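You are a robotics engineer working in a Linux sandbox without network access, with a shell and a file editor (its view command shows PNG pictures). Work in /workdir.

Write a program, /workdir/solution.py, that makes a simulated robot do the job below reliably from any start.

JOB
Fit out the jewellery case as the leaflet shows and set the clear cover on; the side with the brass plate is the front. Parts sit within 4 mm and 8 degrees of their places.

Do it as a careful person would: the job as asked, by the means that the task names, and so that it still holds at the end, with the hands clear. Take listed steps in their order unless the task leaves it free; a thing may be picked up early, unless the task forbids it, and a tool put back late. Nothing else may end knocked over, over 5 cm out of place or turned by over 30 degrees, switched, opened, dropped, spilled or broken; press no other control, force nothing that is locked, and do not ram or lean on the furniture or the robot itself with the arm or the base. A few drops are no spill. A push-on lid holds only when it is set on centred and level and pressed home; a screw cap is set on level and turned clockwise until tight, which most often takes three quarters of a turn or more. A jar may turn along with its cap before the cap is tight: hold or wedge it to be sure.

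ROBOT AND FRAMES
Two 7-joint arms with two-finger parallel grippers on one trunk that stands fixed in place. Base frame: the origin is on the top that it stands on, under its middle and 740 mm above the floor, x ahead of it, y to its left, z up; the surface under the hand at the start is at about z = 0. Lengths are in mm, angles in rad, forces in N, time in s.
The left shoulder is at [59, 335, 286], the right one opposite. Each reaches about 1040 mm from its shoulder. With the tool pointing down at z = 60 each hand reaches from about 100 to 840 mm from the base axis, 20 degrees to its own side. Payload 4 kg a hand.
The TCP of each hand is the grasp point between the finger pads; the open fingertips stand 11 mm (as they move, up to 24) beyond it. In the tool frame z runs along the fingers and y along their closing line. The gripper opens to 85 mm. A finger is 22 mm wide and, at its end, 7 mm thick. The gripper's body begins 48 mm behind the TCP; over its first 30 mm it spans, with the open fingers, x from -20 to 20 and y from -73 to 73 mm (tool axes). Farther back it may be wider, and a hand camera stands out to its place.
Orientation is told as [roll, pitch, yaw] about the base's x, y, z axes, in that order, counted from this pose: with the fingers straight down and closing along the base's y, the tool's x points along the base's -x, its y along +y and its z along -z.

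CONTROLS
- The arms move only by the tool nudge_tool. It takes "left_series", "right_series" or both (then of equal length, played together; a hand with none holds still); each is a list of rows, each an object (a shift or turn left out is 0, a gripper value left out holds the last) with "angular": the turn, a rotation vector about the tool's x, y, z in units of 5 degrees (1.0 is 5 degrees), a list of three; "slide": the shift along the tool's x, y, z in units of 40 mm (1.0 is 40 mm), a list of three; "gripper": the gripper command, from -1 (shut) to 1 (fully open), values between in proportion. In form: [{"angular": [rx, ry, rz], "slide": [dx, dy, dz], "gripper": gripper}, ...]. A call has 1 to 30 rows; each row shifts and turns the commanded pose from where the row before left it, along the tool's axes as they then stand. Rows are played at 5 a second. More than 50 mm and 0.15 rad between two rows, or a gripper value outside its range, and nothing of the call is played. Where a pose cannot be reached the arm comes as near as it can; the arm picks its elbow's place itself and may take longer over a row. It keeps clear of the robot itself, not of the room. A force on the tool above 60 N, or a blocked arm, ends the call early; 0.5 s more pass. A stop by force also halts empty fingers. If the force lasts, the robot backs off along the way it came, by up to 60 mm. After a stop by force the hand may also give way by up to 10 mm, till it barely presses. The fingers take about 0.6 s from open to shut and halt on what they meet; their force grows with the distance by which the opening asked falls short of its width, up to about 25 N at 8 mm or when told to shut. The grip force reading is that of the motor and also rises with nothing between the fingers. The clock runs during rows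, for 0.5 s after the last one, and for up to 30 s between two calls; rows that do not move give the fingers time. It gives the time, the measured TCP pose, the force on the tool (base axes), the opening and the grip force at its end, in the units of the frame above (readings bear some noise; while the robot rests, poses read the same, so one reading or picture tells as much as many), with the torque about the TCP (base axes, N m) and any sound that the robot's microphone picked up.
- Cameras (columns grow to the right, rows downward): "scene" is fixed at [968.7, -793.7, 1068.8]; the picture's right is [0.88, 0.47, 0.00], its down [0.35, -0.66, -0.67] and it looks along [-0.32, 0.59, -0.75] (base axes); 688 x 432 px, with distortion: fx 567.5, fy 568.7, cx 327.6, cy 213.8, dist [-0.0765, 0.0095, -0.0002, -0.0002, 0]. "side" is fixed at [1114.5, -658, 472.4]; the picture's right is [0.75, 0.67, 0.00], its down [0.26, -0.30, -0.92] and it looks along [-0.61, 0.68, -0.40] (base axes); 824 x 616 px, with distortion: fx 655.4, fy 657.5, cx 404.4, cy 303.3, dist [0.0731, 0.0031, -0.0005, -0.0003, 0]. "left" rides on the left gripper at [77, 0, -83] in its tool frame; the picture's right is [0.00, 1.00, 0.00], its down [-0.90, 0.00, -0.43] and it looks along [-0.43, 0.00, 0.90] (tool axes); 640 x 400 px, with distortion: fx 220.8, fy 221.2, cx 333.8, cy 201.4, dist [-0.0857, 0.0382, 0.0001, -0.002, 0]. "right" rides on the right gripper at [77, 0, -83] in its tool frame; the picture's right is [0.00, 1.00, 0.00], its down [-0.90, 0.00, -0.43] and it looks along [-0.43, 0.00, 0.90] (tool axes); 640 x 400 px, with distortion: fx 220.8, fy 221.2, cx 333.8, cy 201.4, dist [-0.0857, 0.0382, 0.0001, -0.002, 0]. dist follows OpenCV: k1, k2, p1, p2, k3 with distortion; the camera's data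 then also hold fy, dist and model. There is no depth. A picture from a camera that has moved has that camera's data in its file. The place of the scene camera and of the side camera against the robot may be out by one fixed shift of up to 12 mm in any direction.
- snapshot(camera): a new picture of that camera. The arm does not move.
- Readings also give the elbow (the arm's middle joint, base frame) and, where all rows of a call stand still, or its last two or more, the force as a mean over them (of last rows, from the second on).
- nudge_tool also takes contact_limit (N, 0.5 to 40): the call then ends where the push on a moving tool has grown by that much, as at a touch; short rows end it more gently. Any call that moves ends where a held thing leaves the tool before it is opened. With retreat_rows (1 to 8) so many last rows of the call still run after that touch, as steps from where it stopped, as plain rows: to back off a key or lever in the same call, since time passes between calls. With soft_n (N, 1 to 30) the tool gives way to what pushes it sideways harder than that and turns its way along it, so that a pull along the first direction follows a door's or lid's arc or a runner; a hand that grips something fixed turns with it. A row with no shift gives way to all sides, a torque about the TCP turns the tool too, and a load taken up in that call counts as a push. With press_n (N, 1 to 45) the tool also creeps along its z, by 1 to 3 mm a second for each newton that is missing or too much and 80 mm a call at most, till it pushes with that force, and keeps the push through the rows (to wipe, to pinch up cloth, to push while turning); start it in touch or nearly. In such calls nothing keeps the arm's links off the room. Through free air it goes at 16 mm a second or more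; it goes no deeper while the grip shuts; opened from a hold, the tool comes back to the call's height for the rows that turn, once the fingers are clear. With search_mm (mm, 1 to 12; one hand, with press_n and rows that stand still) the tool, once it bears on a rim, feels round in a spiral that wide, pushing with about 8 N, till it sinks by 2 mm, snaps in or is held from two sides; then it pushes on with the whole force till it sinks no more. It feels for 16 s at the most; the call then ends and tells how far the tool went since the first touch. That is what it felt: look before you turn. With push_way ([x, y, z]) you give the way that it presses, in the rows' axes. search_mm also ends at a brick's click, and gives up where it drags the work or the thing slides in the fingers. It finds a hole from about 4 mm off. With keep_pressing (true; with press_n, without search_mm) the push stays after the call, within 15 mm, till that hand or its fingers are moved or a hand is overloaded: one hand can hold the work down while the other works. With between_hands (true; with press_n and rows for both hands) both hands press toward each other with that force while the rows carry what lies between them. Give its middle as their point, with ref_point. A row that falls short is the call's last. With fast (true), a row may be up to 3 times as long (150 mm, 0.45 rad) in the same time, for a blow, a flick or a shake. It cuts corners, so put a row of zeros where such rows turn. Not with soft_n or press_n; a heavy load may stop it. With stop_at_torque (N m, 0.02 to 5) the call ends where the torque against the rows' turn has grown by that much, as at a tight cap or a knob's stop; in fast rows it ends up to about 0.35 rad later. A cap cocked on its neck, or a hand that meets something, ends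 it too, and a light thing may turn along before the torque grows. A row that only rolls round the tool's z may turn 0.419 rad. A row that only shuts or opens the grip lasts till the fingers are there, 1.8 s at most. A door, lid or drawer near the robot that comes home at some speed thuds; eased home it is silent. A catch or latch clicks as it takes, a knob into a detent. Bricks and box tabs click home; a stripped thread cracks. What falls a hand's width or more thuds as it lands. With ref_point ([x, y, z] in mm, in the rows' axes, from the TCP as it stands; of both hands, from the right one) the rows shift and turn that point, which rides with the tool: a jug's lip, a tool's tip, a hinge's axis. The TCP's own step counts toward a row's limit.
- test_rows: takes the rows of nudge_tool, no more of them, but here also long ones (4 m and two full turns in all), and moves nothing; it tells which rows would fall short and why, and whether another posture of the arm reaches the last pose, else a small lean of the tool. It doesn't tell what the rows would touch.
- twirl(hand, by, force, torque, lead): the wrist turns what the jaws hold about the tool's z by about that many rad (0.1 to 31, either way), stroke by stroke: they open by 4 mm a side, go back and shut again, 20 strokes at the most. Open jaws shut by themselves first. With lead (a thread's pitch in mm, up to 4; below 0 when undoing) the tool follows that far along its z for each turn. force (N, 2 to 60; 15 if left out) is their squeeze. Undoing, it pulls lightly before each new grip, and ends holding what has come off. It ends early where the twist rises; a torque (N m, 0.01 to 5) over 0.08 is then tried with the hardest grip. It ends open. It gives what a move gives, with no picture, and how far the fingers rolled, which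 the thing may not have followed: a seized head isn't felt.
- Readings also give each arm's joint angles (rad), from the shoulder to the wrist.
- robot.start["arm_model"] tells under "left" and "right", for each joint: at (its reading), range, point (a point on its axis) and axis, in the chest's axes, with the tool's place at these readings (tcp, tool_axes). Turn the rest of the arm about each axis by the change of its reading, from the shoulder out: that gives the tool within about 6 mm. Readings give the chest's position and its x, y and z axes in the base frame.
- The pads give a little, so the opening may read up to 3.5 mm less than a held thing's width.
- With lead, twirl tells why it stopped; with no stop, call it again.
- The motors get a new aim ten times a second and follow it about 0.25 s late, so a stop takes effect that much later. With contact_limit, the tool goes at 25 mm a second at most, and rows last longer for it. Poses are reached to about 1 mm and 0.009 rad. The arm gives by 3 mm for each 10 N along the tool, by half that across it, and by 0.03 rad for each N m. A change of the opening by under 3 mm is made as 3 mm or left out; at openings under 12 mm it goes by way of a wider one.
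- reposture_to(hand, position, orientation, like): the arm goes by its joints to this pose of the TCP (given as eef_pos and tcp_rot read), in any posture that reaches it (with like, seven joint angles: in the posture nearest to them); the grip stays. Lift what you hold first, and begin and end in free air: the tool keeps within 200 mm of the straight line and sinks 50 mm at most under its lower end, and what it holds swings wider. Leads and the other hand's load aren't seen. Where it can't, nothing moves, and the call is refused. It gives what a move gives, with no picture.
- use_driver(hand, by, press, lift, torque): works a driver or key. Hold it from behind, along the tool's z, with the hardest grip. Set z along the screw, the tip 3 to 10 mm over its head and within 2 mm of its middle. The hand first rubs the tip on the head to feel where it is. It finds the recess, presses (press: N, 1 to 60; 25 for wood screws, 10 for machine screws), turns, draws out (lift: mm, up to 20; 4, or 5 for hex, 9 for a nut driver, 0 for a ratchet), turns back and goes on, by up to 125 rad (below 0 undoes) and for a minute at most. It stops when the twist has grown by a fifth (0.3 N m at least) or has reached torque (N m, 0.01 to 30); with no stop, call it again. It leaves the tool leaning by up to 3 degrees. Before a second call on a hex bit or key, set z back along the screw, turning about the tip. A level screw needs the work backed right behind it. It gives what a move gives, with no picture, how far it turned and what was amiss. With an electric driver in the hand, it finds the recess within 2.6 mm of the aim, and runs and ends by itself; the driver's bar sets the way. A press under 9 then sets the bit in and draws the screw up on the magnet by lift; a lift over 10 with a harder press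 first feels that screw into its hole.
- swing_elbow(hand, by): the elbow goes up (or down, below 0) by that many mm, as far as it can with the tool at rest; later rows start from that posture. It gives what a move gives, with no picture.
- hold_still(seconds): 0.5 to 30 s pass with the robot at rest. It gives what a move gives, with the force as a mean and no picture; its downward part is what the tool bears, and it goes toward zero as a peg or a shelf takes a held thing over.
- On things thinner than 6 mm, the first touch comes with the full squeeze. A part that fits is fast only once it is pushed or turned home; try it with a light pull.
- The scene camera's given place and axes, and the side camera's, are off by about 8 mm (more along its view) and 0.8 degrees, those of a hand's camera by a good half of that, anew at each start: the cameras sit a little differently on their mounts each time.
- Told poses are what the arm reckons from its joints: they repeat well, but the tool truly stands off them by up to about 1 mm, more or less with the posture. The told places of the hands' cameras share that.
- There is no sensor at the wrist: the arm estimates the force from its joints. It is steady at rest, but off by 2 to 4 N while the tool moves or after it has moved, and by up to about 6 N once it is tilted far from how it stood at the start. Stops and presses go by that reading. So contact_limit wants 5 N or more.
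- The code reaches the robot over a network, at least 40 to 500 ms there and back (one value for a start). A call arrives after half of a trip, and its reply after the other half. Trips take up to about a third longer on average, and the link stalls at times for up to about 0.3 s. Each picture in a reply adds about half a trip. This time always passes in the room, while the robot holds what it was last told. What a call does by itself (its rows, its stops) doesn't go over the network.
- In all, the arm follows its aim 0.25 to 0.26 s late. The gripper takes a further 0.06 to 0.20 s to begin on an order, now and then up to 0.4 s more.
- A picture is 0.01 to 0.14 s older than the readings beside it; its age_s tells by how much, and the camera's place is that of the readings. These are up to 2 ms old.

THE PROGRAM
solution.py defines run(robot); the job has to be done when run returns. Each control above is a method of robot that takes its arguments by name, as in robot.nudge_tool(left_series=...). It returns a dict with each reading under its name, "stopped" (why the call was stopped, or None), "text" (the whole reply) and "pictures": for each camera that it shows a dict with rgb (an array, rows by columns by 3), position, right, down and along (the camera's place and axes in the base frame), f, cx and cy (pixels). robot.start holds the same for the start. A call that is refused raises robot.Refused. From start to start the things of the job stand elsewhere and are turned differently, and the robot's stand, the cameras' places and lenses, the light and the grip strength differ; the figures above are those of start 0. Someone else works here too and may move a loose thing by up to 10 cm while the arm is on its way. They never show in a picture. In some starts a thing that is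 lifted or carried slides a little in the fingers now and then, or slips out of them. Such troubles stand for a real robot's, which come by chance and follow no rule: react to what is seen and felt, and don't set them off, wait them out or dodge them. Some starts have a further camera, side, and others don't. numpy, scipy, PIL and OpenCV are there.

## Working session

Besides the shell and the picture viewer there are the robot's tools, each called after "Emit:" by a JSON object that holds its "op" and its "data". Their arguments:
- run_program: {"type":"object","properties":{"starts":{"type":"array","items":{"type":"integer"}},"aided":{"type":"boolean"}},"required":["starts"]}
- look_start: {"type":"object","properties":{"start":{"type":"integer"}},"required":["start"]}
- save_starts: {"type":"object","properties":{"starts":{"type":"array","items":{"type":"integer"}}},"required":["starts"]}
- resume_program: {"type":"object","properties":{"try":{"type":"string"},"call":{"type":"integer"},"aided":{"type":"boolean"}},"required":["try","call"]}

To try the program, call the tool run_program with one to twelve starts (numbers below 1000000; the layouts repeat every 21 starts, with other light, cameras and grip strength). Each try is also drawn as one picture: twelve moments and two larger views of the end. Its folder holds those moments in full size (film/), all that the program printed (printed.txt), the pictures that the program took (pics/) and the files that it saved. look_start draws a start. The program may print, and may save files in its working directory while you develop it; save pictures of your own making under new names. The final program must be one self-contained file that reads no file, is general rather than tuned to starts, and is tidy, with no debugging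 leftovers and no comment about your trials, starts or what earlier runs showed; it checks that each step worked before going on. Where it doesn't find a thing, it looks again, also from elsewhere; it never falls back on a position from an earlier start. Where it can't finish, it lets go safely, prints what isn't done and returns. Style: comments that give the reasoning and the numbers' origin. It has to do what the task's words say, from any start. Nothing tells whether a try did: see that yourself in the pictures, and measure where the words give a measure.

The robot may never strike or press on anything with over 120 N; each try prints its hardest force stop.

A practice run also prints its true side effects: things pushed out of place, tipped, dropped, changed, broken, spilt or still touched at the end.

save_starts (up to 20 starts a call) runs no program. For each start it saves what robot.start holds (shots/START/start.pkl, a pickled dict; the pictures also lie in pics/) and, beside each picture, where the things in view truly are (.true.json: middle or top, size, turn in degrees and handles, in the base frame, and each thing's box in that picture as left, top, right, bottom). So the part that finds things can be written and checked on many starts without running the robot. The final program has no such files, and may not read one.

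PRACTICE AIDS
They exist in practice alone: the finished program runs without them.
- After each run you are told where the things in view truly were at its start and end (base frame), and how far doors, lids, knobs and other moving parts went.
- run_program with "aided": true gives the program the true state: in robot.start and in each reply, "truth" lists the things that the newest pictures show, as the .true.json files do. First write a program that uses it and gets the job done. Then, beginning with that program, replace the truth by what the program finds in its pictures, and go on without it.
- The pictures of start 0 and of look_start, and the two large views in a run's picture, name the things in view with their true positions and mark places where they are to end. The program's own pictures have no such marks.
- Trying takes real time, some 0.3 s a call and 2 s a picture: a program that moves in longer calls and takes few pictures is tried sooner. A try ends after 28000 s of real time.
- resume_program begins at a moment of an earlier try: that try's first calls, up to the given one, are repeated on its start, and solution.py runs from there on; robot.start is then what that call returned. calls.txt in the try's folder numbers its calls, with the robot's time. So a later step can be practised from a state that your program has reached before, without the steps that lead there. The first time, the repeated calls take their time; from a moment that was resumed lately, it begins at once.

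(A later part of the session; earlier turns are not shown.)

View /workdir/v/strips.jpg

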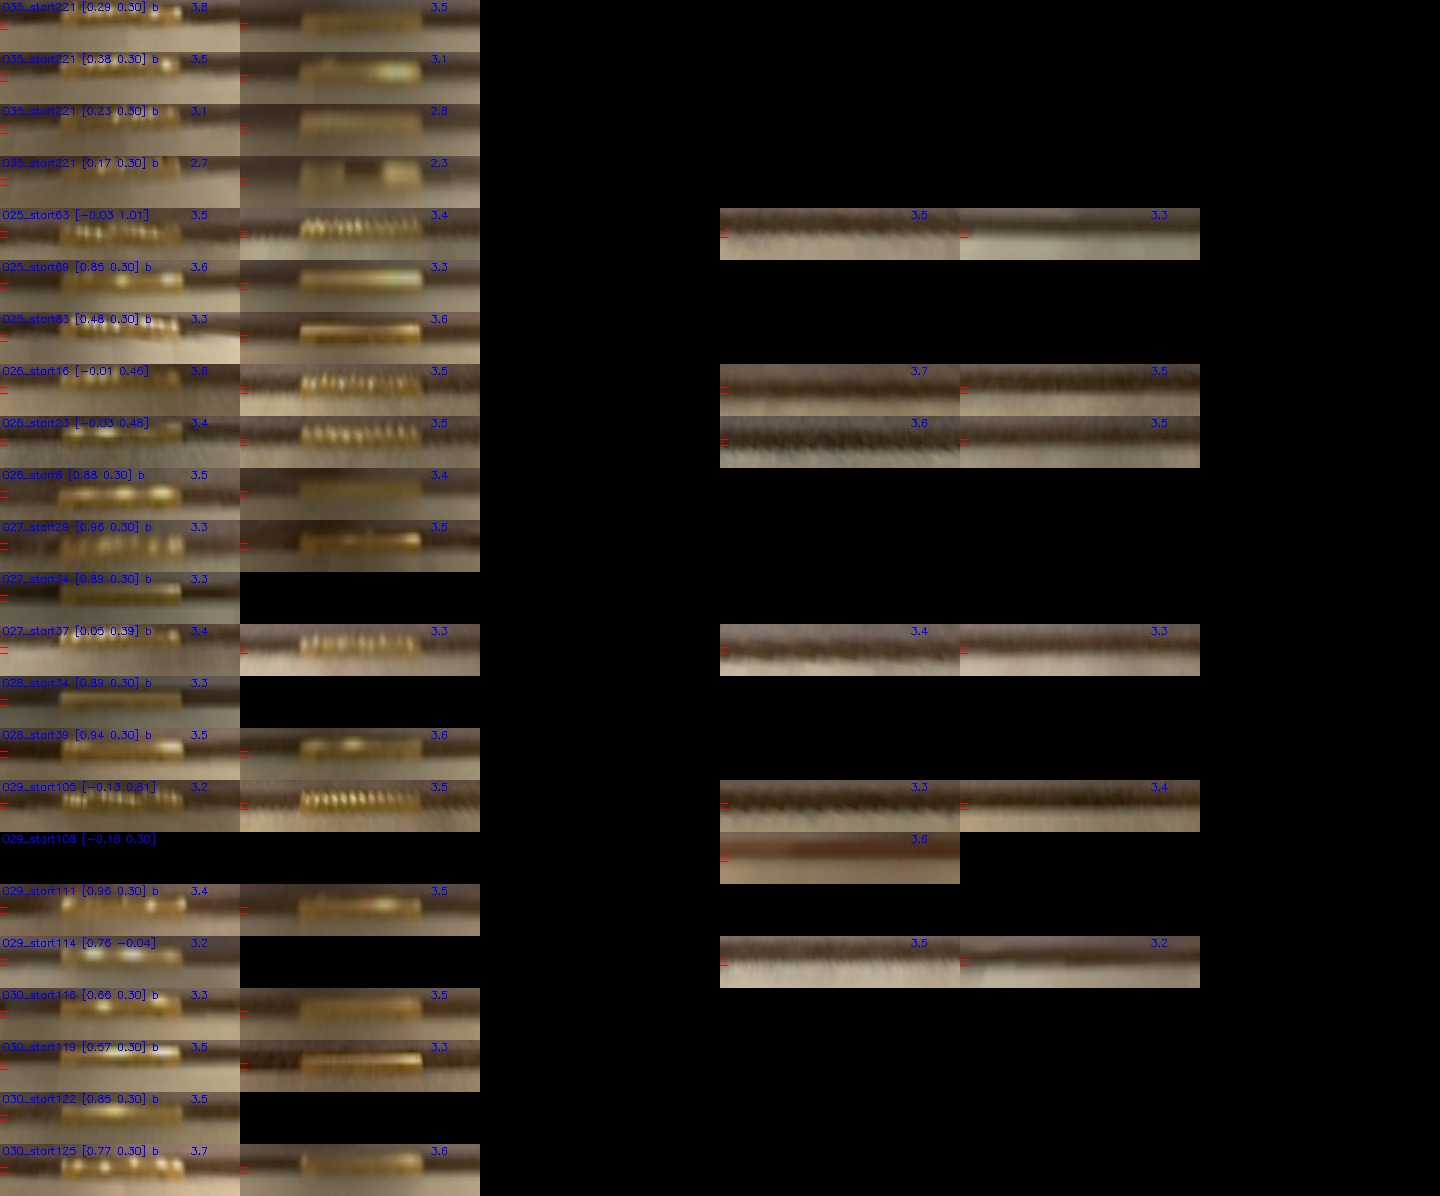

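```bash
cd /workdir; ls; wc -l dev/p*.py; cat dev/p7_job.py
```

```text
dev
dev_v1
dev_v11
dev_v2
dev_v3
dev_v4
dev_v5
dev_v6
dev_v7
dev_v8
dev_v8b
dev_v9
pics
runs
shots
solution.py
start0
v
   229 dev/p1_base.py
    41 dev/p2_parts.py
   230 dev/p3_see.py
   298 dev/p4_find.py
   193 dev/p5_arm.py
   121 dev/p6_grips.py
   707 dev/p7_job.py
  1819 total


# ------------------------------------------------------------------------------------ the job

HALF_TURN = turn(z=math.pi)  # every part looks the same after it

# A planned move of a part, either to a rest (a pose in the base frame) or to its seat (in the case's).
Move = collections.namedtuple("Move", "arm grip opening rest seat")

# A held part: its pose in the tool's frame, and where it can be put back.
Load = collections.namedtuple("Load", "shape grip held origin")

# Where to aim, off the measured pose (x, y, turn), try after try: the steps are about as long as a seat has play.
BIASES = [(1.2 * x, 1.2 * y, 0) for x, y in ((0, 0), (0, 1), (1, 0), (-1, 0), (0, -1), (1, 1), (-1, 1), (1, -1), (-1, -1))]
# The cover can turn about its round knob, and its edges are too faint against the full case to show that.
# It has 2.5 mm of play a side, which is 1.4 degrees either way.
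COVER_BIASES = [(0, 0, k * DEG) for k in (0, 2, -2, 4, -4, 6, -6)] + [(2 * x, 2 * y, 0) for x, y, _ in BIASES[1:5]]


def way_into_seat(shape, seat, near, bias, short):
    """The poses by which a part goes into its seat, in the case's frame.

    near is a divider's end (+-1) that is under the camera. The way ends 7 mm below where the part
    is expected to stop, which is short mm over its seat.
    """
    rim = RIM - FLOOR
    if shape in DIVIDERS:
        # Only 0.6 mm is free at each end. So one end dips in first, well short of its wall, and slides up
        # against it; then the other has all the room. The long one's ends, far from the hand, may miss
        # their grooves by more than the 1 mm of play, so each is swayed as it comes to bear.
        corner = shift(near * shape.high[0], 0, -12)
        sway = (0, 1.7, 1.7, -1.7, -1.7, 1, 0) if shape is LONG else [0]
        steps = ((-1.6, 3, 12, [0]), (-1.6, -2, 7, sway), (-1.6, -5, 4, [0]), (1, -5, 4, sway), (1, -5, -2, sway),
                 (1, -6, -6, [0]), (0.3, -9, -9, [0]), (0, -rim - 7, -rim - 7, [0]))
        return [seat @ shift(near * x + bias[0], y, rim + low) @ corner
                @ turn(y=near * (high - low) / (2 * shape.high[0])) @ inv(corner) for x, low, high, ys in steps for y in ys]
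    steps = (0, rim + 8), (0, short - 7)
    if shape is ROLL and seat[1, 3] < -33.5:
        # The first roll of a cell comes down clear of the wall and is pushed to it, to make room.
        steps, bias = ((3, rim + 8), (3, short + 4), (-2, short + 4), (-1.8, short - 7)), (bias[0], 0, 0)
    elif shape is COVER:  # it is turned above the cushions, which stand 11 mm over the rim
        steps = (0, rim + 15), (0, -7)
    return [shift(bias[0], bias[1] + y, z) @ seat @ turn(z=bias[2]) for y, z in steps]


class Job:
    def __init__(self, robot):
        readings = dict(robot.start)
        self.left, self.right = self.arms = [Arm(robot, side, readings) for side in ("left", "right")]
        self.case = None
        self.back = 230.0   # the x of the leaflet's foot
        self.baskets, self.boards = [], []
        self.loose = []     # the parts that are still to go in
        self.seated = []    # (shape, pose in the case's frame) of those that are in
        self.phantoms = []  # look-alikes that a close look has ruled out
        self.failed = []    # tool poses at which a grip came to nothing
        self.setbacks = 0   # troubles since the last part went in

    def things(self, *but):
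        """All that is known to be on the bench."""
        inside = [Thing(shape, self.case.T @ T) for shape, T in self.seated]
        return [thing for thing in (self.case, *inside, *self.loose, *self.baskets) if thing and thing not in but]

    def partner(self, arm):
        return self.right if arm is self.left else self.left

    # ---- getting about

    def clear(self, T, gap, things, margin=2.5, floor=1.5):
        """Whether the hand can come down to the pose T at that opening, margin off things and floor over the bench."""
        points = apply(T, hand_points(round(gap)))
        x, _, z = points.T
        if (z < np.clip(1.9 * (self.back + 12 - x), floor, 280)).any():  # the leaflet rises at 62 degrees to 265 mm
            return False
        low = np.maximum(points[z < 20], (-np.inf, -np.inf, BOARD / 2))  # there is no way under a board
        if any(board.distance(low).min(initial=math.inf) < floor for board in self.boards):
            return False
        points = np.vstack([points[z < 100 - up] - up * way_in(T) for up in (0, 10, 25, 45)])
        for thing in things:
            near = points[norm(points - thing.middle, axis=1) < thing.shape.radius + margin]
            if len(near) and thing.distance(near).min() < margin:
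                return False
        return True

    def park(self, arm):
        """Takes an arm up and out to its own side."""
        if norm(arm.tool[:3, 3] - arm.home[:3, 3]) > 10:
            arm.go(arm.at_height(arm.tool, 320), arm.home)

    def travel(self, arm, goal):
        """Goes up, over and down to goal, once the other arm is out of the way."""
        self.park(self.partner(arm))
        points, radius = hand_points(round(arm.gap)), 60
        points = points[points[:, 2] > -130]
        if arm.load:
            corners = apply(arm.load.held, arm.load.shape.corners)
            points, radius = np.vstack([points, corners]), max(radius, norm(corners[:, :2], axis=1).max() + 15)
        hang = max(-(points @ T[2, :3]).min() for T in (arm.tool, *arm.route(arm.tool, goal, 40, arm.roll)))
        start, end = arm.tool[:3, 3] * (1, 1, 0), goal[:3, 3] * (1, 1, 0)
        way, top = unit(end - start), RIM
        for thing in self.things():
            outline = apply(thing.T, thing.shape.points)
            aside = outline * (1, 1, 0) - start
            aside -= np.outer(np.clip(aside @ way, 0, norm(end - start)), way)
            top = outline[norm(aside, axis=1) < radius, 2].max(initial=top)
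        height = max(top + 18 + hang, arm.tool[2, 3], goal[2, 3])
        up = arm.at_height(arm.tool, height)
        out = shift(x=max(0, self.back + radius - up[0, 3]) if arm.load else 0) @ up  # to turn clear of the leaflet
        arm.go(up, out, arm.at_height(goal, height), goal)

    def can_join(self, arm, T, other):
        """Whether an arm can go between its parking place and the pose T while its partner stands at the pose other."""
        over = arm.at_height(T, 320)
        way = np.array(arm.route(arm.home, over, 40, 0) + arm.path(over, T, 40, 0))
        return (arm.leeway(way, 0) > 0 and arms_apart(arm, way, self.partner(arm), other).all()
                and self.clear(T, 85, self.things(), 15, 60) and all(hands_apart(there, 85, other, 24) > 25 for there in way[::-1]))

    def join(self, arm, T):
        """Brings a parked arm, with open fingers, up to its partner."""
        arm.set_gap(85)
        arm.go(arm.at_height(T, 320), T)

    # ---- finding the case and the parts

    def survey(self):
        """Pictures of the whole bench, from higher than the leaflet; each further time from elsewhere."""
        views, aside = [], (0, 60, -60)[self.setbacks % 3]
        for arm, inner, outer in ((self.right, -40, -310), (self.left, 180, 450)):
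            for x, y in ((430, inner), (590, inner), (590, outer), (430, outer)):
                self.travel(arm, arm.within_reach(pointing_down((x, y + aside, 310), math.pi)))
                arm.set_gap(85)
                views.append(arm.look())
        return views

    def circle_case(self, arm):
        """Pictures of the case from above, turned three ways, and from outside its long sides."""
        T = self.case.T
        out = heading(T[:3, 3] - arm.shoulder)
        places = [(twist * DEG, T[:2, 3], z, 0) for twist, z in ((70, 130), (180, 170), (290, 130))]
        for normal in (T[:2, 1], -T[:2, 1]):
            if normal[0] > -0.5:  # the side toward the robot is too close to the leaflet
                twist = np.clip((heading(normal) - out + math.pi) % (2 * math.pi), 70 * DEG, 290 * DEG)
                places.append((twist, T[:2, 3] + (190 - 15 * self.setbacks) * normal, 130, CAMERA[0]))
        views = []
        for twist, place, z, back in sorted(places, key=lambda entry: entry[0]):
            self.travel(arm, arm.within_reach(pointing_down((*place, z), out + twist) @ shift(x=-back)))
            views.append(arm.look())
        return views

    def brass(self, views, side):
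        """How much yellower and lighter the plinth's side is over the plate's 60 mm than beside it.

        It comes to under 0.15 at the back and over 0.45 at the front; None if no view shows it.
        """
        x, z = np.meshgrid(np.arange(-60, 61, 3), (3.5, 5, 6.5))
        face = apply(self.case.T, np.stack([x, 0 * x + 82.5 * side, z], axis=-1))
        results = []
        for view in views:
            way, pixels = apply(inv(self.case.T), view.pose[:3, 3]) - (0, 82 * side, 5), view.project(face)
            if 8 * view.focal[0] * side * way[1] / (way @ way) > 2 and view.free(pixels).mean() > 0.9:
                logs = np.log(view.read(view.rgb, pixels) + 6)
                gold = 2 * logs[..., 1] - logs[..., 2]
                results.append(np.median(gold[abs(x) < 26]) - np.median(gold[abs(x) > 34]))
        return np.median(results) if results else None

    def get_bearings(self):
        """Finds the case and its front, how the cameras sit on their mounts, and all the parts."""
        for arm in self.arms:
            arm.eye = Eye()
            arm.unwind()
        views = self.survey()
        self.back = leaflet_edge(views)
        places = footprints(views, self.bench, 1, *STANDING[CASE])
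        if not places:
            raise Trouble("the case is not to be seen")
        self.case = Thing(CASE, shift(*places[0][:2]) @ turn(z=places[0][2]))
        close = []
        for arm in (self.right, self.left):
            close += self.circle_case(arm)
            own = [view for view in views + close if view.eye is arm.eye]
            self.case.T, support = fit(CASE, own, self.case.T, (0.003, 0.003, 0.5, 50, 50, 0.7),
                                       (20, 14, 10, 6, 4, 2.5, 2, 1.5, 1.5), eye=arm.eye)
            note("calibrated", arm.side, support, arm.eye.fix, self.case.T, true(self.case))  # dev
            if support < 0.68:  # it comes to 0.8 or more if the case has stood still
                raise Trouble("the pictures of the case disagree")
            arm.eye.doubt = 1.5
        gold = [0.3 if value is None else value for value in (self.brass(close, side) for side in (-1, 1))]
        note("gold", gold, "back", self.back)  # dev
        if abs(gold[0] - gold[1]) < 0.1:
            raise Trouble("the brass plate is not to be seen")
        if gold[1] > gold[0]:
            self.case.T = self.case.T @ HALF_TURN
        self.take_stock(views)

    @property
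    def bench(self):
        """The x and y bounds of where to search; the bench ends 385 mm ahead of the leaflet."""
        return self.back, self.back + 395, -560, 700

    def take_stock(self, views):
        """Searches the bench for all parts that aren't in the case yet."""
        counts = collections.Counter(shape for shape, _ in STEPS[len(self.seated):])
        self.boards, self.loose = find_boards(views, self.bench), []
        self.baskets = find_baskets(views, self.back, self.boards)
        note("boards", [b.T for b in self.boards], "baskets", [b.T for b in self.baskets])  # dev
        for shape in sorted(counts, key=lambda shape: shape is not COVER):  # its glints could pass for dividers
            self.loose += search(shape, views, self.bench, counts[shape], self.things() + self.phantoms)
        for thing in self.loose: note("found", thing.shape.name, thing.T, true(thing))  # dev

    def fit_case(self, views, T, reaches, others=()):
        """Fits the case, with what is in it, from the pose T on; gives its pose and least support."""
        shape = case_with(min(len(self.seated), 4))
        others = [*others, *(Thing(other, T @ seat) for other, seat in self.seated[4:])]
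        T, _ = fit(shape, views, laid_flat(CASE, T, 0), UPRIGHT, reaches, others=others)
        return T, least_support(shape, views, T, others)

    def track_case(self, views, others=()):
        """Measures the case anew, as it slides when pushed; False if it isn't about where it was."""
        # A narrow search can miss it, a wide one can stray to a board's edge.
        T, support = max((self.fit_case(views, self.case.T, (20, 14, 10, 6, 4, 2.5, 2, 1.5)[first:], others)
                          for first in (5, 3, 0)), key=lambda result: result[1])
        note("  case", support, inv(self.case.T) @ T, true(Thing(CASE, T)))  # dev
        if support <= 0.55: show(views, [(CASE, T)])  # dev
        if support > 0.55:  # it comes to over 0.65 in its place and under 0.5 beside it
            self.case.T = T
        return support > 0.55

    def find_case(self, views, others=()):
        """Finds the case anew, as someone may have moved it; its front is where it turned least."""
        guesses = [self.case.T]
        for x, y, yaw, _ in footprints(views, self.bench, 2, *STANDING[CASE]):
            guesses += [shift(x, y) @ turn(z=yaw + k * math.pi / 2) for k in range(4)
                        if math.cos(yaw + k * math.pi / 2 - heading(self.case.T[:, 0])) > 0]
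        fits = [self.fit_case(nearest_views(views, T[:3, 3], 2), T, (14, 10, 6, 4, 2.5, 2, 1.5), others) for T in guesses]
        T, support = max(fits, key=lambda result: result[1])
        note("  find case", [s for _, s in fits], inv(self.case.T) @ T, true(Thing(CASE, T)))  # dev
        if support < 0.4:
            raise Trouble("the case is not to be seen")
        self.case.T = T

    def close_views(self, arm, thing, T):
        """Pictures of a thing from either side and from over it, the hand turned as in the pose T."""
        over = pointing_down((*T[:2, 3], thing.top + 55), heading(T[:3, 1]) - math.pi / 2)
        goals = sorted((over @ shift(-45, y) for y in (-115, 115)), key=lambda T: norm((T - arm.tool)[:3, 3]))
        views = []
        for goal in (over, *goals) if norm(arm.tool[:2, 3] - T[:2, 3]) < 20 else (*goals, over):
            while not self.clear(arm.within_reach(goal), 85, self.things(), 12):
                goal = shift(4, 0, 10) @ goal
            self.travel(arm, arm.within_reach(goal))
            arm.set_gap(85)
            views.append(arm.look())
        return views

    def facing(self, thing):
        """The nearer arm, and a pose over a thing with the fingers across its x and the camera outward."""
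        arm = min(self.arms, key=lambda arm: norm(arm.shoulder - thing.middle))
        along = thing.T[:3, 0] * np.sign(thing.T[:2, 0] @ (arm.shoulder - thing.middle)[:2])
< truncated lines 286-469 >
            self.travel(arm, T @ shift(z=-45))
            arm.set_gap(opening)
            arm.go(T @ shift(z=-14), step=8, contact_limit=10)
            # There are only 4 mm to catch it by, so the fingertips feel for the bench.
            arm.feel(T @ shift(z=3), step=1.5, contact_limit=6)
            short = -(inv(T) @ arm.tool)[2, 3]
            note("  scoop", arm.side, grip.T[0, 3], grip.width, opening, "short by", short, arm.read("ft_force"))  # dev
            if short < 1.5:
                self.squeeze(arm, shape, grip)
                self.loose.remove(thing)
                view = arm.look()
                show([view], [(shape, thing.T)], self.things())  # dev
                arm.load = Load(shape, grip, inv(view.tool) @ thing.T, thing.T)
                return arm
            arm.go(T @ shift(z=-45), step=15)
        return None

    def hand_over(self, giver, seat, relay=True):
        """Has the other hand take a scooped divider by its faces; gives that hand's move."""
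        shape, held, origin = giver.load.shape, giver.load.held, giver.load.origin
        for attempt in range(3):
            _, T, move = self.plan_hand_over(giver, shape, held, seat, relay)
            if not move:
                break
            taker = move.arm
            note("  hand over", giver.side, T, T @ held @ move.grip.T)  # dev
            self.travel(giver, T)
            self.join(taker, T @ held @ move.grip.T @ shift(z=-70))
            views, expected = [giver.look(), taker.look()], giver.tool @ held
            hand = Thing(hand_shape(round(giver.gap)), giver.tool)
            if giver.gap > 8:
                fits = [fit(shape, views, expected @ turn(x=roll * DEG), FREE, (10, 7, 4, 2.5, 2, 2), others=[hand])
                        for roll in (0, -20, 20, -45, 45)]
            else:  # held by its faces, it shows both cameras only its edge, which gives no depth
                part = giver.tool @ flat_on_pads(held)
                fits = [fit(shape, views[1:], part, (0.001, 0.001, 0.05, 0.02, 5, 0.02), (10, 7, 4, 2.5, 2), part[:3, :3], [hand])]
            part, support = max(fits, key=lambda result: result[1])
            note("  passing", [s for _, s in fits], inv(expected) @ part, true(Thing(shape, part)))  # dev
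            show(views, [(shape, part)], [hand])  # dev
            if support < FOUND:
                break
            held, there = inv(giver.tool) @ part, part @ move.grip.T
            giver.load = giver.load._replace(held=held)
            if norm(rotvec(inv(taker.tool) @ there)) < 15 * DEG:
                taker.set_gap(move.opening)
                taker.go(there @ shift(z=-30), there, step=5, contact_limit=10)
                self.squeeze(taker, shape, move.grip)
                taker.load = Load(shape, move.grip, inv(taker.tool) @ part, resting(
                    shape, np.eye(4), *origin[:2, 3], heading(origin[:, 0]), BOARD))
                giver.load = None
                giver.set_gap(giver.gap + 20)
                giver.go(giver.tool @ shift(z=-70), step=15)
                self.take(taker, shape, move.grip, part, taker.load.origin)
                return move
        raise Trouble(f"the {shape.name} could not be passed to the other hand")

    def drag(self, thing):
        """Presses on a part that leaves the fingers no room, and draws it by a free way to where they have some."""
        shape, things = thing.shape, self.things(thing)
        skin, yaw = apply(thing.T, shape.skin[0]), heading(thing.T[:, 0])
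        holds = [grip for grip in (scoops(thing) if shape in DIVIDERS else grips(shape)) for T in [thing.T @ grip.T]
                 if grip.cost < 6 and abs(T[2, 1]) < 0.35 and min(strain(arm, T) for arm in self.arms) < 9]
        holds = holds[::len(holds) // 40 + 1]

        def overlap(way):
            return -min(0, *(other.distance(skin + way + (0, 0, 2)).min() for other in things + self.boards))

        def merit(way):
            room = next((spare for spare in (22, 14, 7) for grip in holds
                         if self.has_room(shift(*way) @ thing.T @ grip.T, grip.width, spare, things)), 0)
            return room - norm(way) / 10 if room else norm(way) / 100

        ways = [apply(turn(z=yaw + k * math.pi / 8), (length, 0, 0)) for length in (13, 22, 35, 55) for k in range(16)]
        ways = [way for way in ways if (skin + way)[:, 0].min() > min(self.back + 40, skin[:, 0].min() - 1)
                and all(overlap(share * way) < overlap(0 * way) + 0.5 for share in (0.25, 0.5, 0.75, 1))]
        for way in sorted(ways, key=merit, reverse=True)[self.setbacks // 3:]:
            # Ahead of its middle, so that it trails straight.
            ahead = thing.middle + 0.4 * unit(way) * ((skin - thing.middle) @ unit(way)).max()
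            near = skin[np.argsort(norm((skin - ahead)[:, :2], axis=1))[:20]]
            spot = (*near[:, :2].mean(axis=0), near[:, 2].max() + tip_reach(0))
            options = [(strain(arm, T), arm, T) for arm in self.arms for k in range(8)
                       for T in [pointing_down(spot, yaw + k * math.pi / 4)]
                       if all(self.clear(shift(*share * way) @ T, 0, things, 1, 0) for share in (0, 0.5, 1))]
            cost, arm, T = min(options, key=lambda option: option[0], default=(math.inf, None, None))
            note("  drag", shape.name, len(ways), way, merit(way), cost, T)  # dev
            if cost < math.inf:
                self.travel(arm, shift(z=30) @ T)
                arm.set_gap(1)
                arm.feel(shift(z=-8) @ T, step=3, contact_limit=6)
                arm.feel(shift(*way) @ arm.tool, step=3, press_n=7)
                return arm.go(shift(z=50) @ arm.tool, step=20)

    def let_go(self, arm):
        """Opens the fingers a little and draws them up off the part."""
        width, arm.load = arm.load.grip.width, None
        arm.set_gap(width + 10)
        arm.go(arm.within_reach(shift(*-35 * way_in(arm.tool)) @ arm.tool), step=15)

    def set_down(self, arm, rest, rise=35):
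        """Puts the held part down at a pose in the base frame, feeling its way for the last rise mm."""
        load = arm.load
        T = rest @ inv(load.held)
        self.travel(arm, shift(z=rise) @ T)
        arm.feel(shift(z=-10) @ T, step=3, contact_limit=12)
        self.loose.append(Thing(load.shape, arm.tool @ load.held))
        self.let_go(arm)

    def line_up(self, arm, seat, rise):
        """Brings the held part over its seat, as seen by the camera that measured it; gives its pose in the hand."""
        shape, held = arm.load.shape, arm.load.held
        self.travel(arm, self.case.T @ shift(z=rise + 12) @ seat @ inv(held))
        for attempt in range(5):
            view = arm.look()
            part = Thing(shape, view.tool @ held)
            if not self.track_case([view], [part]):
                arm.go(arm.at_height(arm.tool, arm.tool[2, 3] + 110))
                self.find_case([arm.look()], [Thing(shape, arm.tool @ held)])
                self.travel(arm, self.case.T @ shift(z=rise + 12) @ seat @ inv(held))
                continue
            if shape in DIVIDERS:  # free of the rack and against the dark lining, its sides show best
                part.T = max((part.T @ shift(y=y / 10) for y in range(-18, 19)), key=lambda T: crispness(shape, view, T))
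                note("  refit", inv(arm.tool @ held) @ part.T, inv(arm.tool) @ part.T)  # dev
            show([view], [(shape, part.T), (CASE, self.case.T)], [part, *self.things(self.case)])  # dev
            goal = self.case.T @ shift(z=rise) @ seat
            note("  miss", inv(goal) @ part.T, true(part))  # dev
            if apart(shape, part.T, goal) < 3:
                return inv(arm.tool) @ part.T
            arm.go(goal @ inv(part.T) @ arm.tool)
        raise Trouble(f"the {shape.name} could not be brought over its place")

    def insert(self, arm, seat):
        """Puts the held part into its seat, a pose in the case's frame, and lets go.

        One that meets a rim is lifted and tried a little aside or turned. A divider turns in the fingers
        at that, so it is put back first, which squares it again.
        """
        shape, short = arm.load.shape, arm.load.grip.short
        top = max([RIM] + [Thing(*entry).top for entry in self.seated if shape is not ROLL])
        held = self.line_up(arm, seat, top + 8 - apply(seat, shape.corners)[:, 2].min())
        over, home = arm.tool[2, 3], (self.case.T @ seat @ inv(held))[2, 3]
        for bias in [BIASES[self.setbacks]] if shape in DIVIDERS else COVER_BIASES if shape is COVER else BIASES:
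            way = [self.case.T @ T @ inv(held) for T in way_into_seat(shape, seat, np.sign(held[0, 0]), bias, short)]
            arm.feel(*way, step=2, contact_limit=12 if shape is LONG else 8)
            note("  inserted, short by", arm.tool[2, 3] - home - short, short, bias, arm.read("ft_force"), arm.gap)  # dev
            if shape is SHORT and 4 < arm.tool[2, 3] - home < 14:  # it bears on the other half of the joint, 12 mm up
                arm.play([{}] * 5, press_n=9, search_mm=2, push_way=(-arm.tool[2, :3]).tolist())
                arm.feel(shift(z=2) @ arm.tool, step=2)  # 9 N bend the arm by nearly 3 mm
                note("  searched, short by", arm.tool[2, 3] - home - short, short, arm.read("ft_force"))  # dev
            # This low, its cell guides a part the rest of the way; a divider with an end on the rim stays 8 mm up.
            if arm.tool[2, 3] - home < (4 if shape in DIVIDERS else max(9, short + 4)):
                return self.let_go(arm)
            arm.go(arm.at_height(arm.tool, max(way[0][2, 3], arm.tool[2, 3] + 3)), step=4)
        show([arm.look()], [(shape, self.case.T @ seat), (CASE, self.case.T)], [])  # dev
        arm.go(arm.at_height(arm.tool, over + 12), step=8)
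        raise Trouble(f"the {shape.name} did not go in")

    def check(self, arm, shape, seat, T):
        """Looks whether a part sits in its seat, the hand turned as in the pose T, and notes it."""
        thing = Thing(shape, self.case.T @ seat)
        views = self.close_views(arm, thing, T)
        good = self.track_case(views, [thing]) and sits(shape, views, self.case.T @ seat, self.things())
        show(views, [(shape, self.case.T @ seat), (CASE, self.case.T)], self.things(self.case))  # dev
        if good:
            self.seated.append((shape, seat))
            self.phantoms, self.failed, self.setbacks = [], [], 0
        return good

    def take_off(self, cover):
        """Stands a cover that has come down askew on a board again, where its turn can be measured."""
        for spot in self.free_spots(cover):
            _, move = self.plan(cover, inv(self.case.T) @ shift(*spot, BOARD) @ turn(z=math.pi / 2))
            if move:
                self.pick(cover, move)
                move.arm.go(move.arm.at_height(move.arm.tool, 220), step=10)  # an edge may hang 45 mm low
                self.set_down(move.arm, self.case.T @ move.seat, 70)
                return self.take_stock(self.survey())
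        raise Trouble("there is no room for the cover")

    def advance(self, shape, seat):
        """Makes one move toward getting a part of that shape into its seat."""
        plans = [(*self.plan(thing, seat), thing) for thing in self.loose if thing.shape is shape]
        if not plans:
            self.phantoms = []
            raise Trouble(f"no {shape.name} is to be seen")
        # One that has come to lie in the case is in the others' way.
        _, move, thing = min(plans, key=lambda plan: (not over_case(self.case, plan[2].middle), plan[0]))
        self.inspect(thing, *((move.arm, thing.T @ move.grip.T) if move else self.facing(thing)))
        if shape is COVER and askew(thing.T):
            return self.take_off(thing)
        _, move = self.plan(thing, seat)
        if not move and shape not in DIVIDERS:
            _, move = self.plan(thing, seat, self.free_spots(thing))
        if move:
            self.pick(thing, move)
        else:
            giver = self.scoop(thing, seat) if shape in DIVIDERS else None
            if not giver:
                self.drag(thing)
                raise Trouble(f"there was no room to grip the {shape.name}")
            move = self.hand_over(giver, seat)
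            if move.seat is None:
                move = self.hand_over(move.arm, seat, relay=False)
        if move.seat is None:
            self.set_down(move.arm, move.rest)
        else:
            self.insert(move.arm, move.seat)
            if not self.check(move.arm, shape, move.seat, move.arm.tool):
                raise Trouble(f"the {shape.name} does not sit in its place")

    def free_hands(self):
        """Puts back what a hand still holds."""
        for arm in sorted(self.arms, key=lambda arm: arm.load is not None):
            arm.unwind()
            if arm.asked == 0:
                arm.play([{}] * 4)  # fingers that lost a part take a moment to shut
                if arm.load and arm.load.grip.holds(arm.gap):
                    self.set_down(arm, arm.load.origin)
                else:
                    arm.load = None
                    arm.set_gap(min(arm.gap + 10, 85))

    def recover(self):
        """Frees the hands and finds everything anew; the part at hand may have dropped into its seat."""
        self.free_hands()
        views = self.survey()
        self.find_case(views)
        shape, seat = STEPS[len(self.seated)]
        there = Thing(shape, self.case.T @ seat)
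        near = nearest_views(views, there.middle, 2)
        if contrast(KNOB, near, there.T) > 0.08 if shape is COVER else topside(shape, near, there.T) > 0.2:
            arm, T = self.facing(there)
            self.check(arm, shape, seat, T)
        self.take_stock(views)

    def withdraw(self):
        """Leaves the hands empty and clear of the work."""
        for attempt in range(3):
            try:
                self.free_hands()
                for arm in self.arms:
                    self.park(arm)
                return
            except Trouble as trouble:
                print(trouble)


def run(robot):
    job = Job(robot)
    step = job.get_bearings
    if restore(job): step = None  # dev
    while len(job.seated) < len(STEPS) and job.setbacks < 8:
        try:
            if step:
                step()
            else:
                checkpoint(job)  # dev
                job.advance(*STEPS[len(job.seated)])
            step = None
        except Exception as trouble:  # pictures that show too little can also upset a computation
            note("TROUBLE", trouble, "" if isinstance(trouble, Trouble) else traceback.format_exc())  # dev
            print(trouble)
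            job.setbacks += 1
            step = step or job.recover
    job.withdraw()
    missing = [shape.name for shape, _ in STEPS[len(job.seated):]]
    print(f"Not in place: {', '.join(missing)}." if missing else "The case is fitted out and covered.")
```

```bash
cd /workdir; cat dev/t97.py; echo ------; cat dev/t98.py; echo -----; cat dev/ed.py; echo ----; cat dev/dv.py
```

```text
from dv import *
import re
D=[]
for f in sorted(glob.glob('/workdir/runs/0[23]*/log.txt')):
    r=f.split('/')[-2];L=open(f).read().splitlines()
    if not os.path.exists(f'/workdir/runs/{r}/data.pkl') or not any(' gold ' in l for l in L): continue
    d=pickle.load(open(f'/workdir/runs/{r}/data.pkl','rb'))
    t=[t for t in d['truth'] or [] if t['name']=='jewellery case']
    if not t: continue
    P_=d['pics'];k0=0;cal={}
    for l in L:
        m=re.search(r'calibrated (\w+) (\S+) <(.*?)> <(.*?)>',l)
        if m: cal[m[1]]=[P(*map(float,g.replace('|',' ').split())) for g in m.groups()[2:]]
        if ' gold ' in l:
            # close views of this round: low pictures up to the next survey or inspection
            while P_[k0]['position'][2]<330: k0+=1
            while P_[k0]['position'][2]>330: k0+=1
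            k1=k0;seen=False
            while k1<len(P_) and 190<P_[k1]['position'][2]<270 and k1-k0<10 and not (seen and P_[k1]['hand']=='right'):
                seen|=P_[k1]['hand']=='left';k1+=1
            T=cal['left'][1];Tr=cal['right'][1];flip=math.cos(heading(T[:,0])-t[0]['yaw']*DEG)<0
            D.append(dict(run=r,pics=[{k:v for k,v in p.items() if k!='truth'} for p in P_[k0:k1]],fix={h:c[0] for h,c in cal.items()},T={h:c[1]@(HALF_TURN if flip else np.eye(4)) for h,c in cal.items()},gold=l.split('gold')[1][:14]));k0=k1
pickle.dump(D,open('/tmp/brass.pkl','wb'));print(len(D),[len(d['pics']) for d in D])
------
from dv import *
D=pickle.load(open('/tmp/brass.pkl','rb'))
def views(d):
    for p in d['pics']:
        e=Eye();e.table=np.zeros(3);e.fix=d['fix'][p['hand']];e.doubt=1.5;v=View(p,e,p['tool'],p['gap']);v.hand=p['hand'];yield v
def seen(v,T,side):
    way=apply(inv(T),v.pose[:3,3])-(0,82*side,5);return 8*v.focal[0]*side*way[1]/(way@way)
if __name__=='__main__':
  rows=[]
  for d in D[-4:]+D[-60:-4:3]:
    row=[]
    for side in(-1,1):
        c=[]
        for v in views(d):
            T=d['T']['left']
            if seen(v,T,side)>2:
                x,z=np.meshgrid(np.arange(-60,60,.5),np.arange(18,-8,-.5));px=v.project(apply(T,np.stack([x,0*x+82.5*side,z],-1)))
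                im=(255*(v.read(v.rgb,px)/255)**.7)[:,:,::-1].astype(np.uint8).copy();im[[23,29],:8]=(0,0,255);cv2.putText(im,'%.1f'%seen(v,T,side),(190,10),0,.35,(255,0,0));c.append(im)
        c=(c+[np.zeros((52,240,3),np.uint8)]*3)[:3];row+=c
    r=np.hstack(row);cv2.putText(r,d['run']+d['gold'],(2,10),0,.35,(255,0,0));rows.append(r)
  cv2.imwrite('/workdir/v/strips.jpg',np.vstack(rows),[1,92])
-----
def sub(f,a,b,n=1):
    f='/workdir/dev/'+f;s=open(f).read();assert s.count(a)>=1,(f,a[:80]);open(f,'w').write(s.replace(a,b) if n==0 else s.replace(a,b,n))
def between(f,a,b,new):
    "replace from the start of a up to (not including) b"
    f='/workdir/dev/'+f;s=open(f).read();i=s.index(a);j=s.index(b,i+1) if b else len(s);open(f,'w').write(s[:i]+new+s[j:])
----
# dev helpers: load collected data as Views, draw overlays
import pickle,glob,os,sys,time
exec(''.join(open(f).read() for f in sorted(glob.glob('/workdir/dev/p[0-9]_*.py'))))
from mont import mont
np.set_printoptions(suppress=True,linewidth=200,precision=2)
RUNS=sorted(os.path.dirname(f).split('/')[-1] for f in glob.glob('/workdir/runs/009*/data.pkl'))
def tpose(t,dz=0): return shift(*t['centre'])@shift(z=dz)@turn(z=t['yaw']*DEG)
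def loadrun(r,cal=True):
    d=pickle.load(open(f'/workdir/runs/{r}/data.pkl','rb'));eyes={'left':Eye(),'right':Eye()};V=[]
    for p in d['pics']:
        v=View(p,eyes[p['hand']],p['tool'],p['gap']);v.tag=p['tag'];v.hand=p['hand'];V.append(v)
    for p in d['pics']:
        if cal and 'fix' in p and abs(p['fix']-np.eye(4)).max()>0: eyes[p['hand']].fix=p['fix'];eyes[p['hand']].doubt=1.5
    f=f'/workdir/runs/{r}/cal.pkl'
    if cal and os.path.exists(f):
        c=pickle.load(open(f,'rb'))
        for h in eyes: eyes[h].fix=c[h];eyes[h].doubt=1.5
    return V,eyes,d['truth']
def draw(v,items,z=2,crop=None,gam=.8,mask=False,reach=2):
    im=(255*(v.rgb/255)**gam)[:,:,::-1].astype(np.uint8)
    if mask:
        g=np.stack(np.meshgrid(np.arange(640.),np.arange(400.)),-1);im[~v.free(g),1]+=50
    x0=y0=0
    if crop:
        sh,T=items[0];q=v.project(apply(T,(sh.low+sh.high)/2));x0=int(np.clip(q[0]-crop[0]/2,0,640-crop[0]));y0=int(np.clip(q[1]-crop[1]/2,0,400-crop[1]));im=im[y0:y0+crop[1],x0:x0+crop[0]]
    im=cv2.resize(im,None,fx=z,fy=z,interpolation=cv2.INTER_CUBIC)
    for sh,T in items:
        P,n,off,st=find_edges(v,sh,T,reach);q=v.project(apply(T,sh.points[P]))
        for a,o,s in zip(q,off,st):
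            a=((a-[x0,y0]+.5)*z).astype(int);cv2.circle(im,tuple(a.tolist()),1 if z>2 else 0,(0,255,0) if s>5 and abs(o)<1 else (0,0,255),-1)
    return im

def note(*a): pass
def show(*a): pass
def P(x,y,z,a,b,c): return pose((x,y,z),Rotation.from_euler('xyz',(a,b,c),degrees=True).as_matrix())
def F(a): return '<%.1f %.1f %.1f|%.1f %.1f %.1f>'%(*a[:3,3],*Rotation.from_matrix(a[:3,:3]).as_euler('xyz',degrees=True))
def true(*a): return ''
_SH={s.name:s for s,_ in STEPS}
def fakejob(run,call):
    st=pickle.load(open(f'/workdir/runs/{run}/ck.pkl','rb'))[call]
    class R: start=dict(st['start'],**{f'{s}_{k}':[400,0,300] for s in ('left','right') for k in ('eef_pos','tcp_rot')})
    job=Job(R);job.case=Thing(CASE,st['case']);job.back=st['back'];job.baskets=[Thing(BASKET,T) for T in st.get('baskets',[])];job.loose=[Thing(_SH[n],T) for n,T in st['loose']];job.seated=[(_SH[n],T) for n,T in st['seated']]
    job.boards=[Thing(s,T) for s,T in zip((RACK,PLATE),st.get('boards',[]))]
    return job
```

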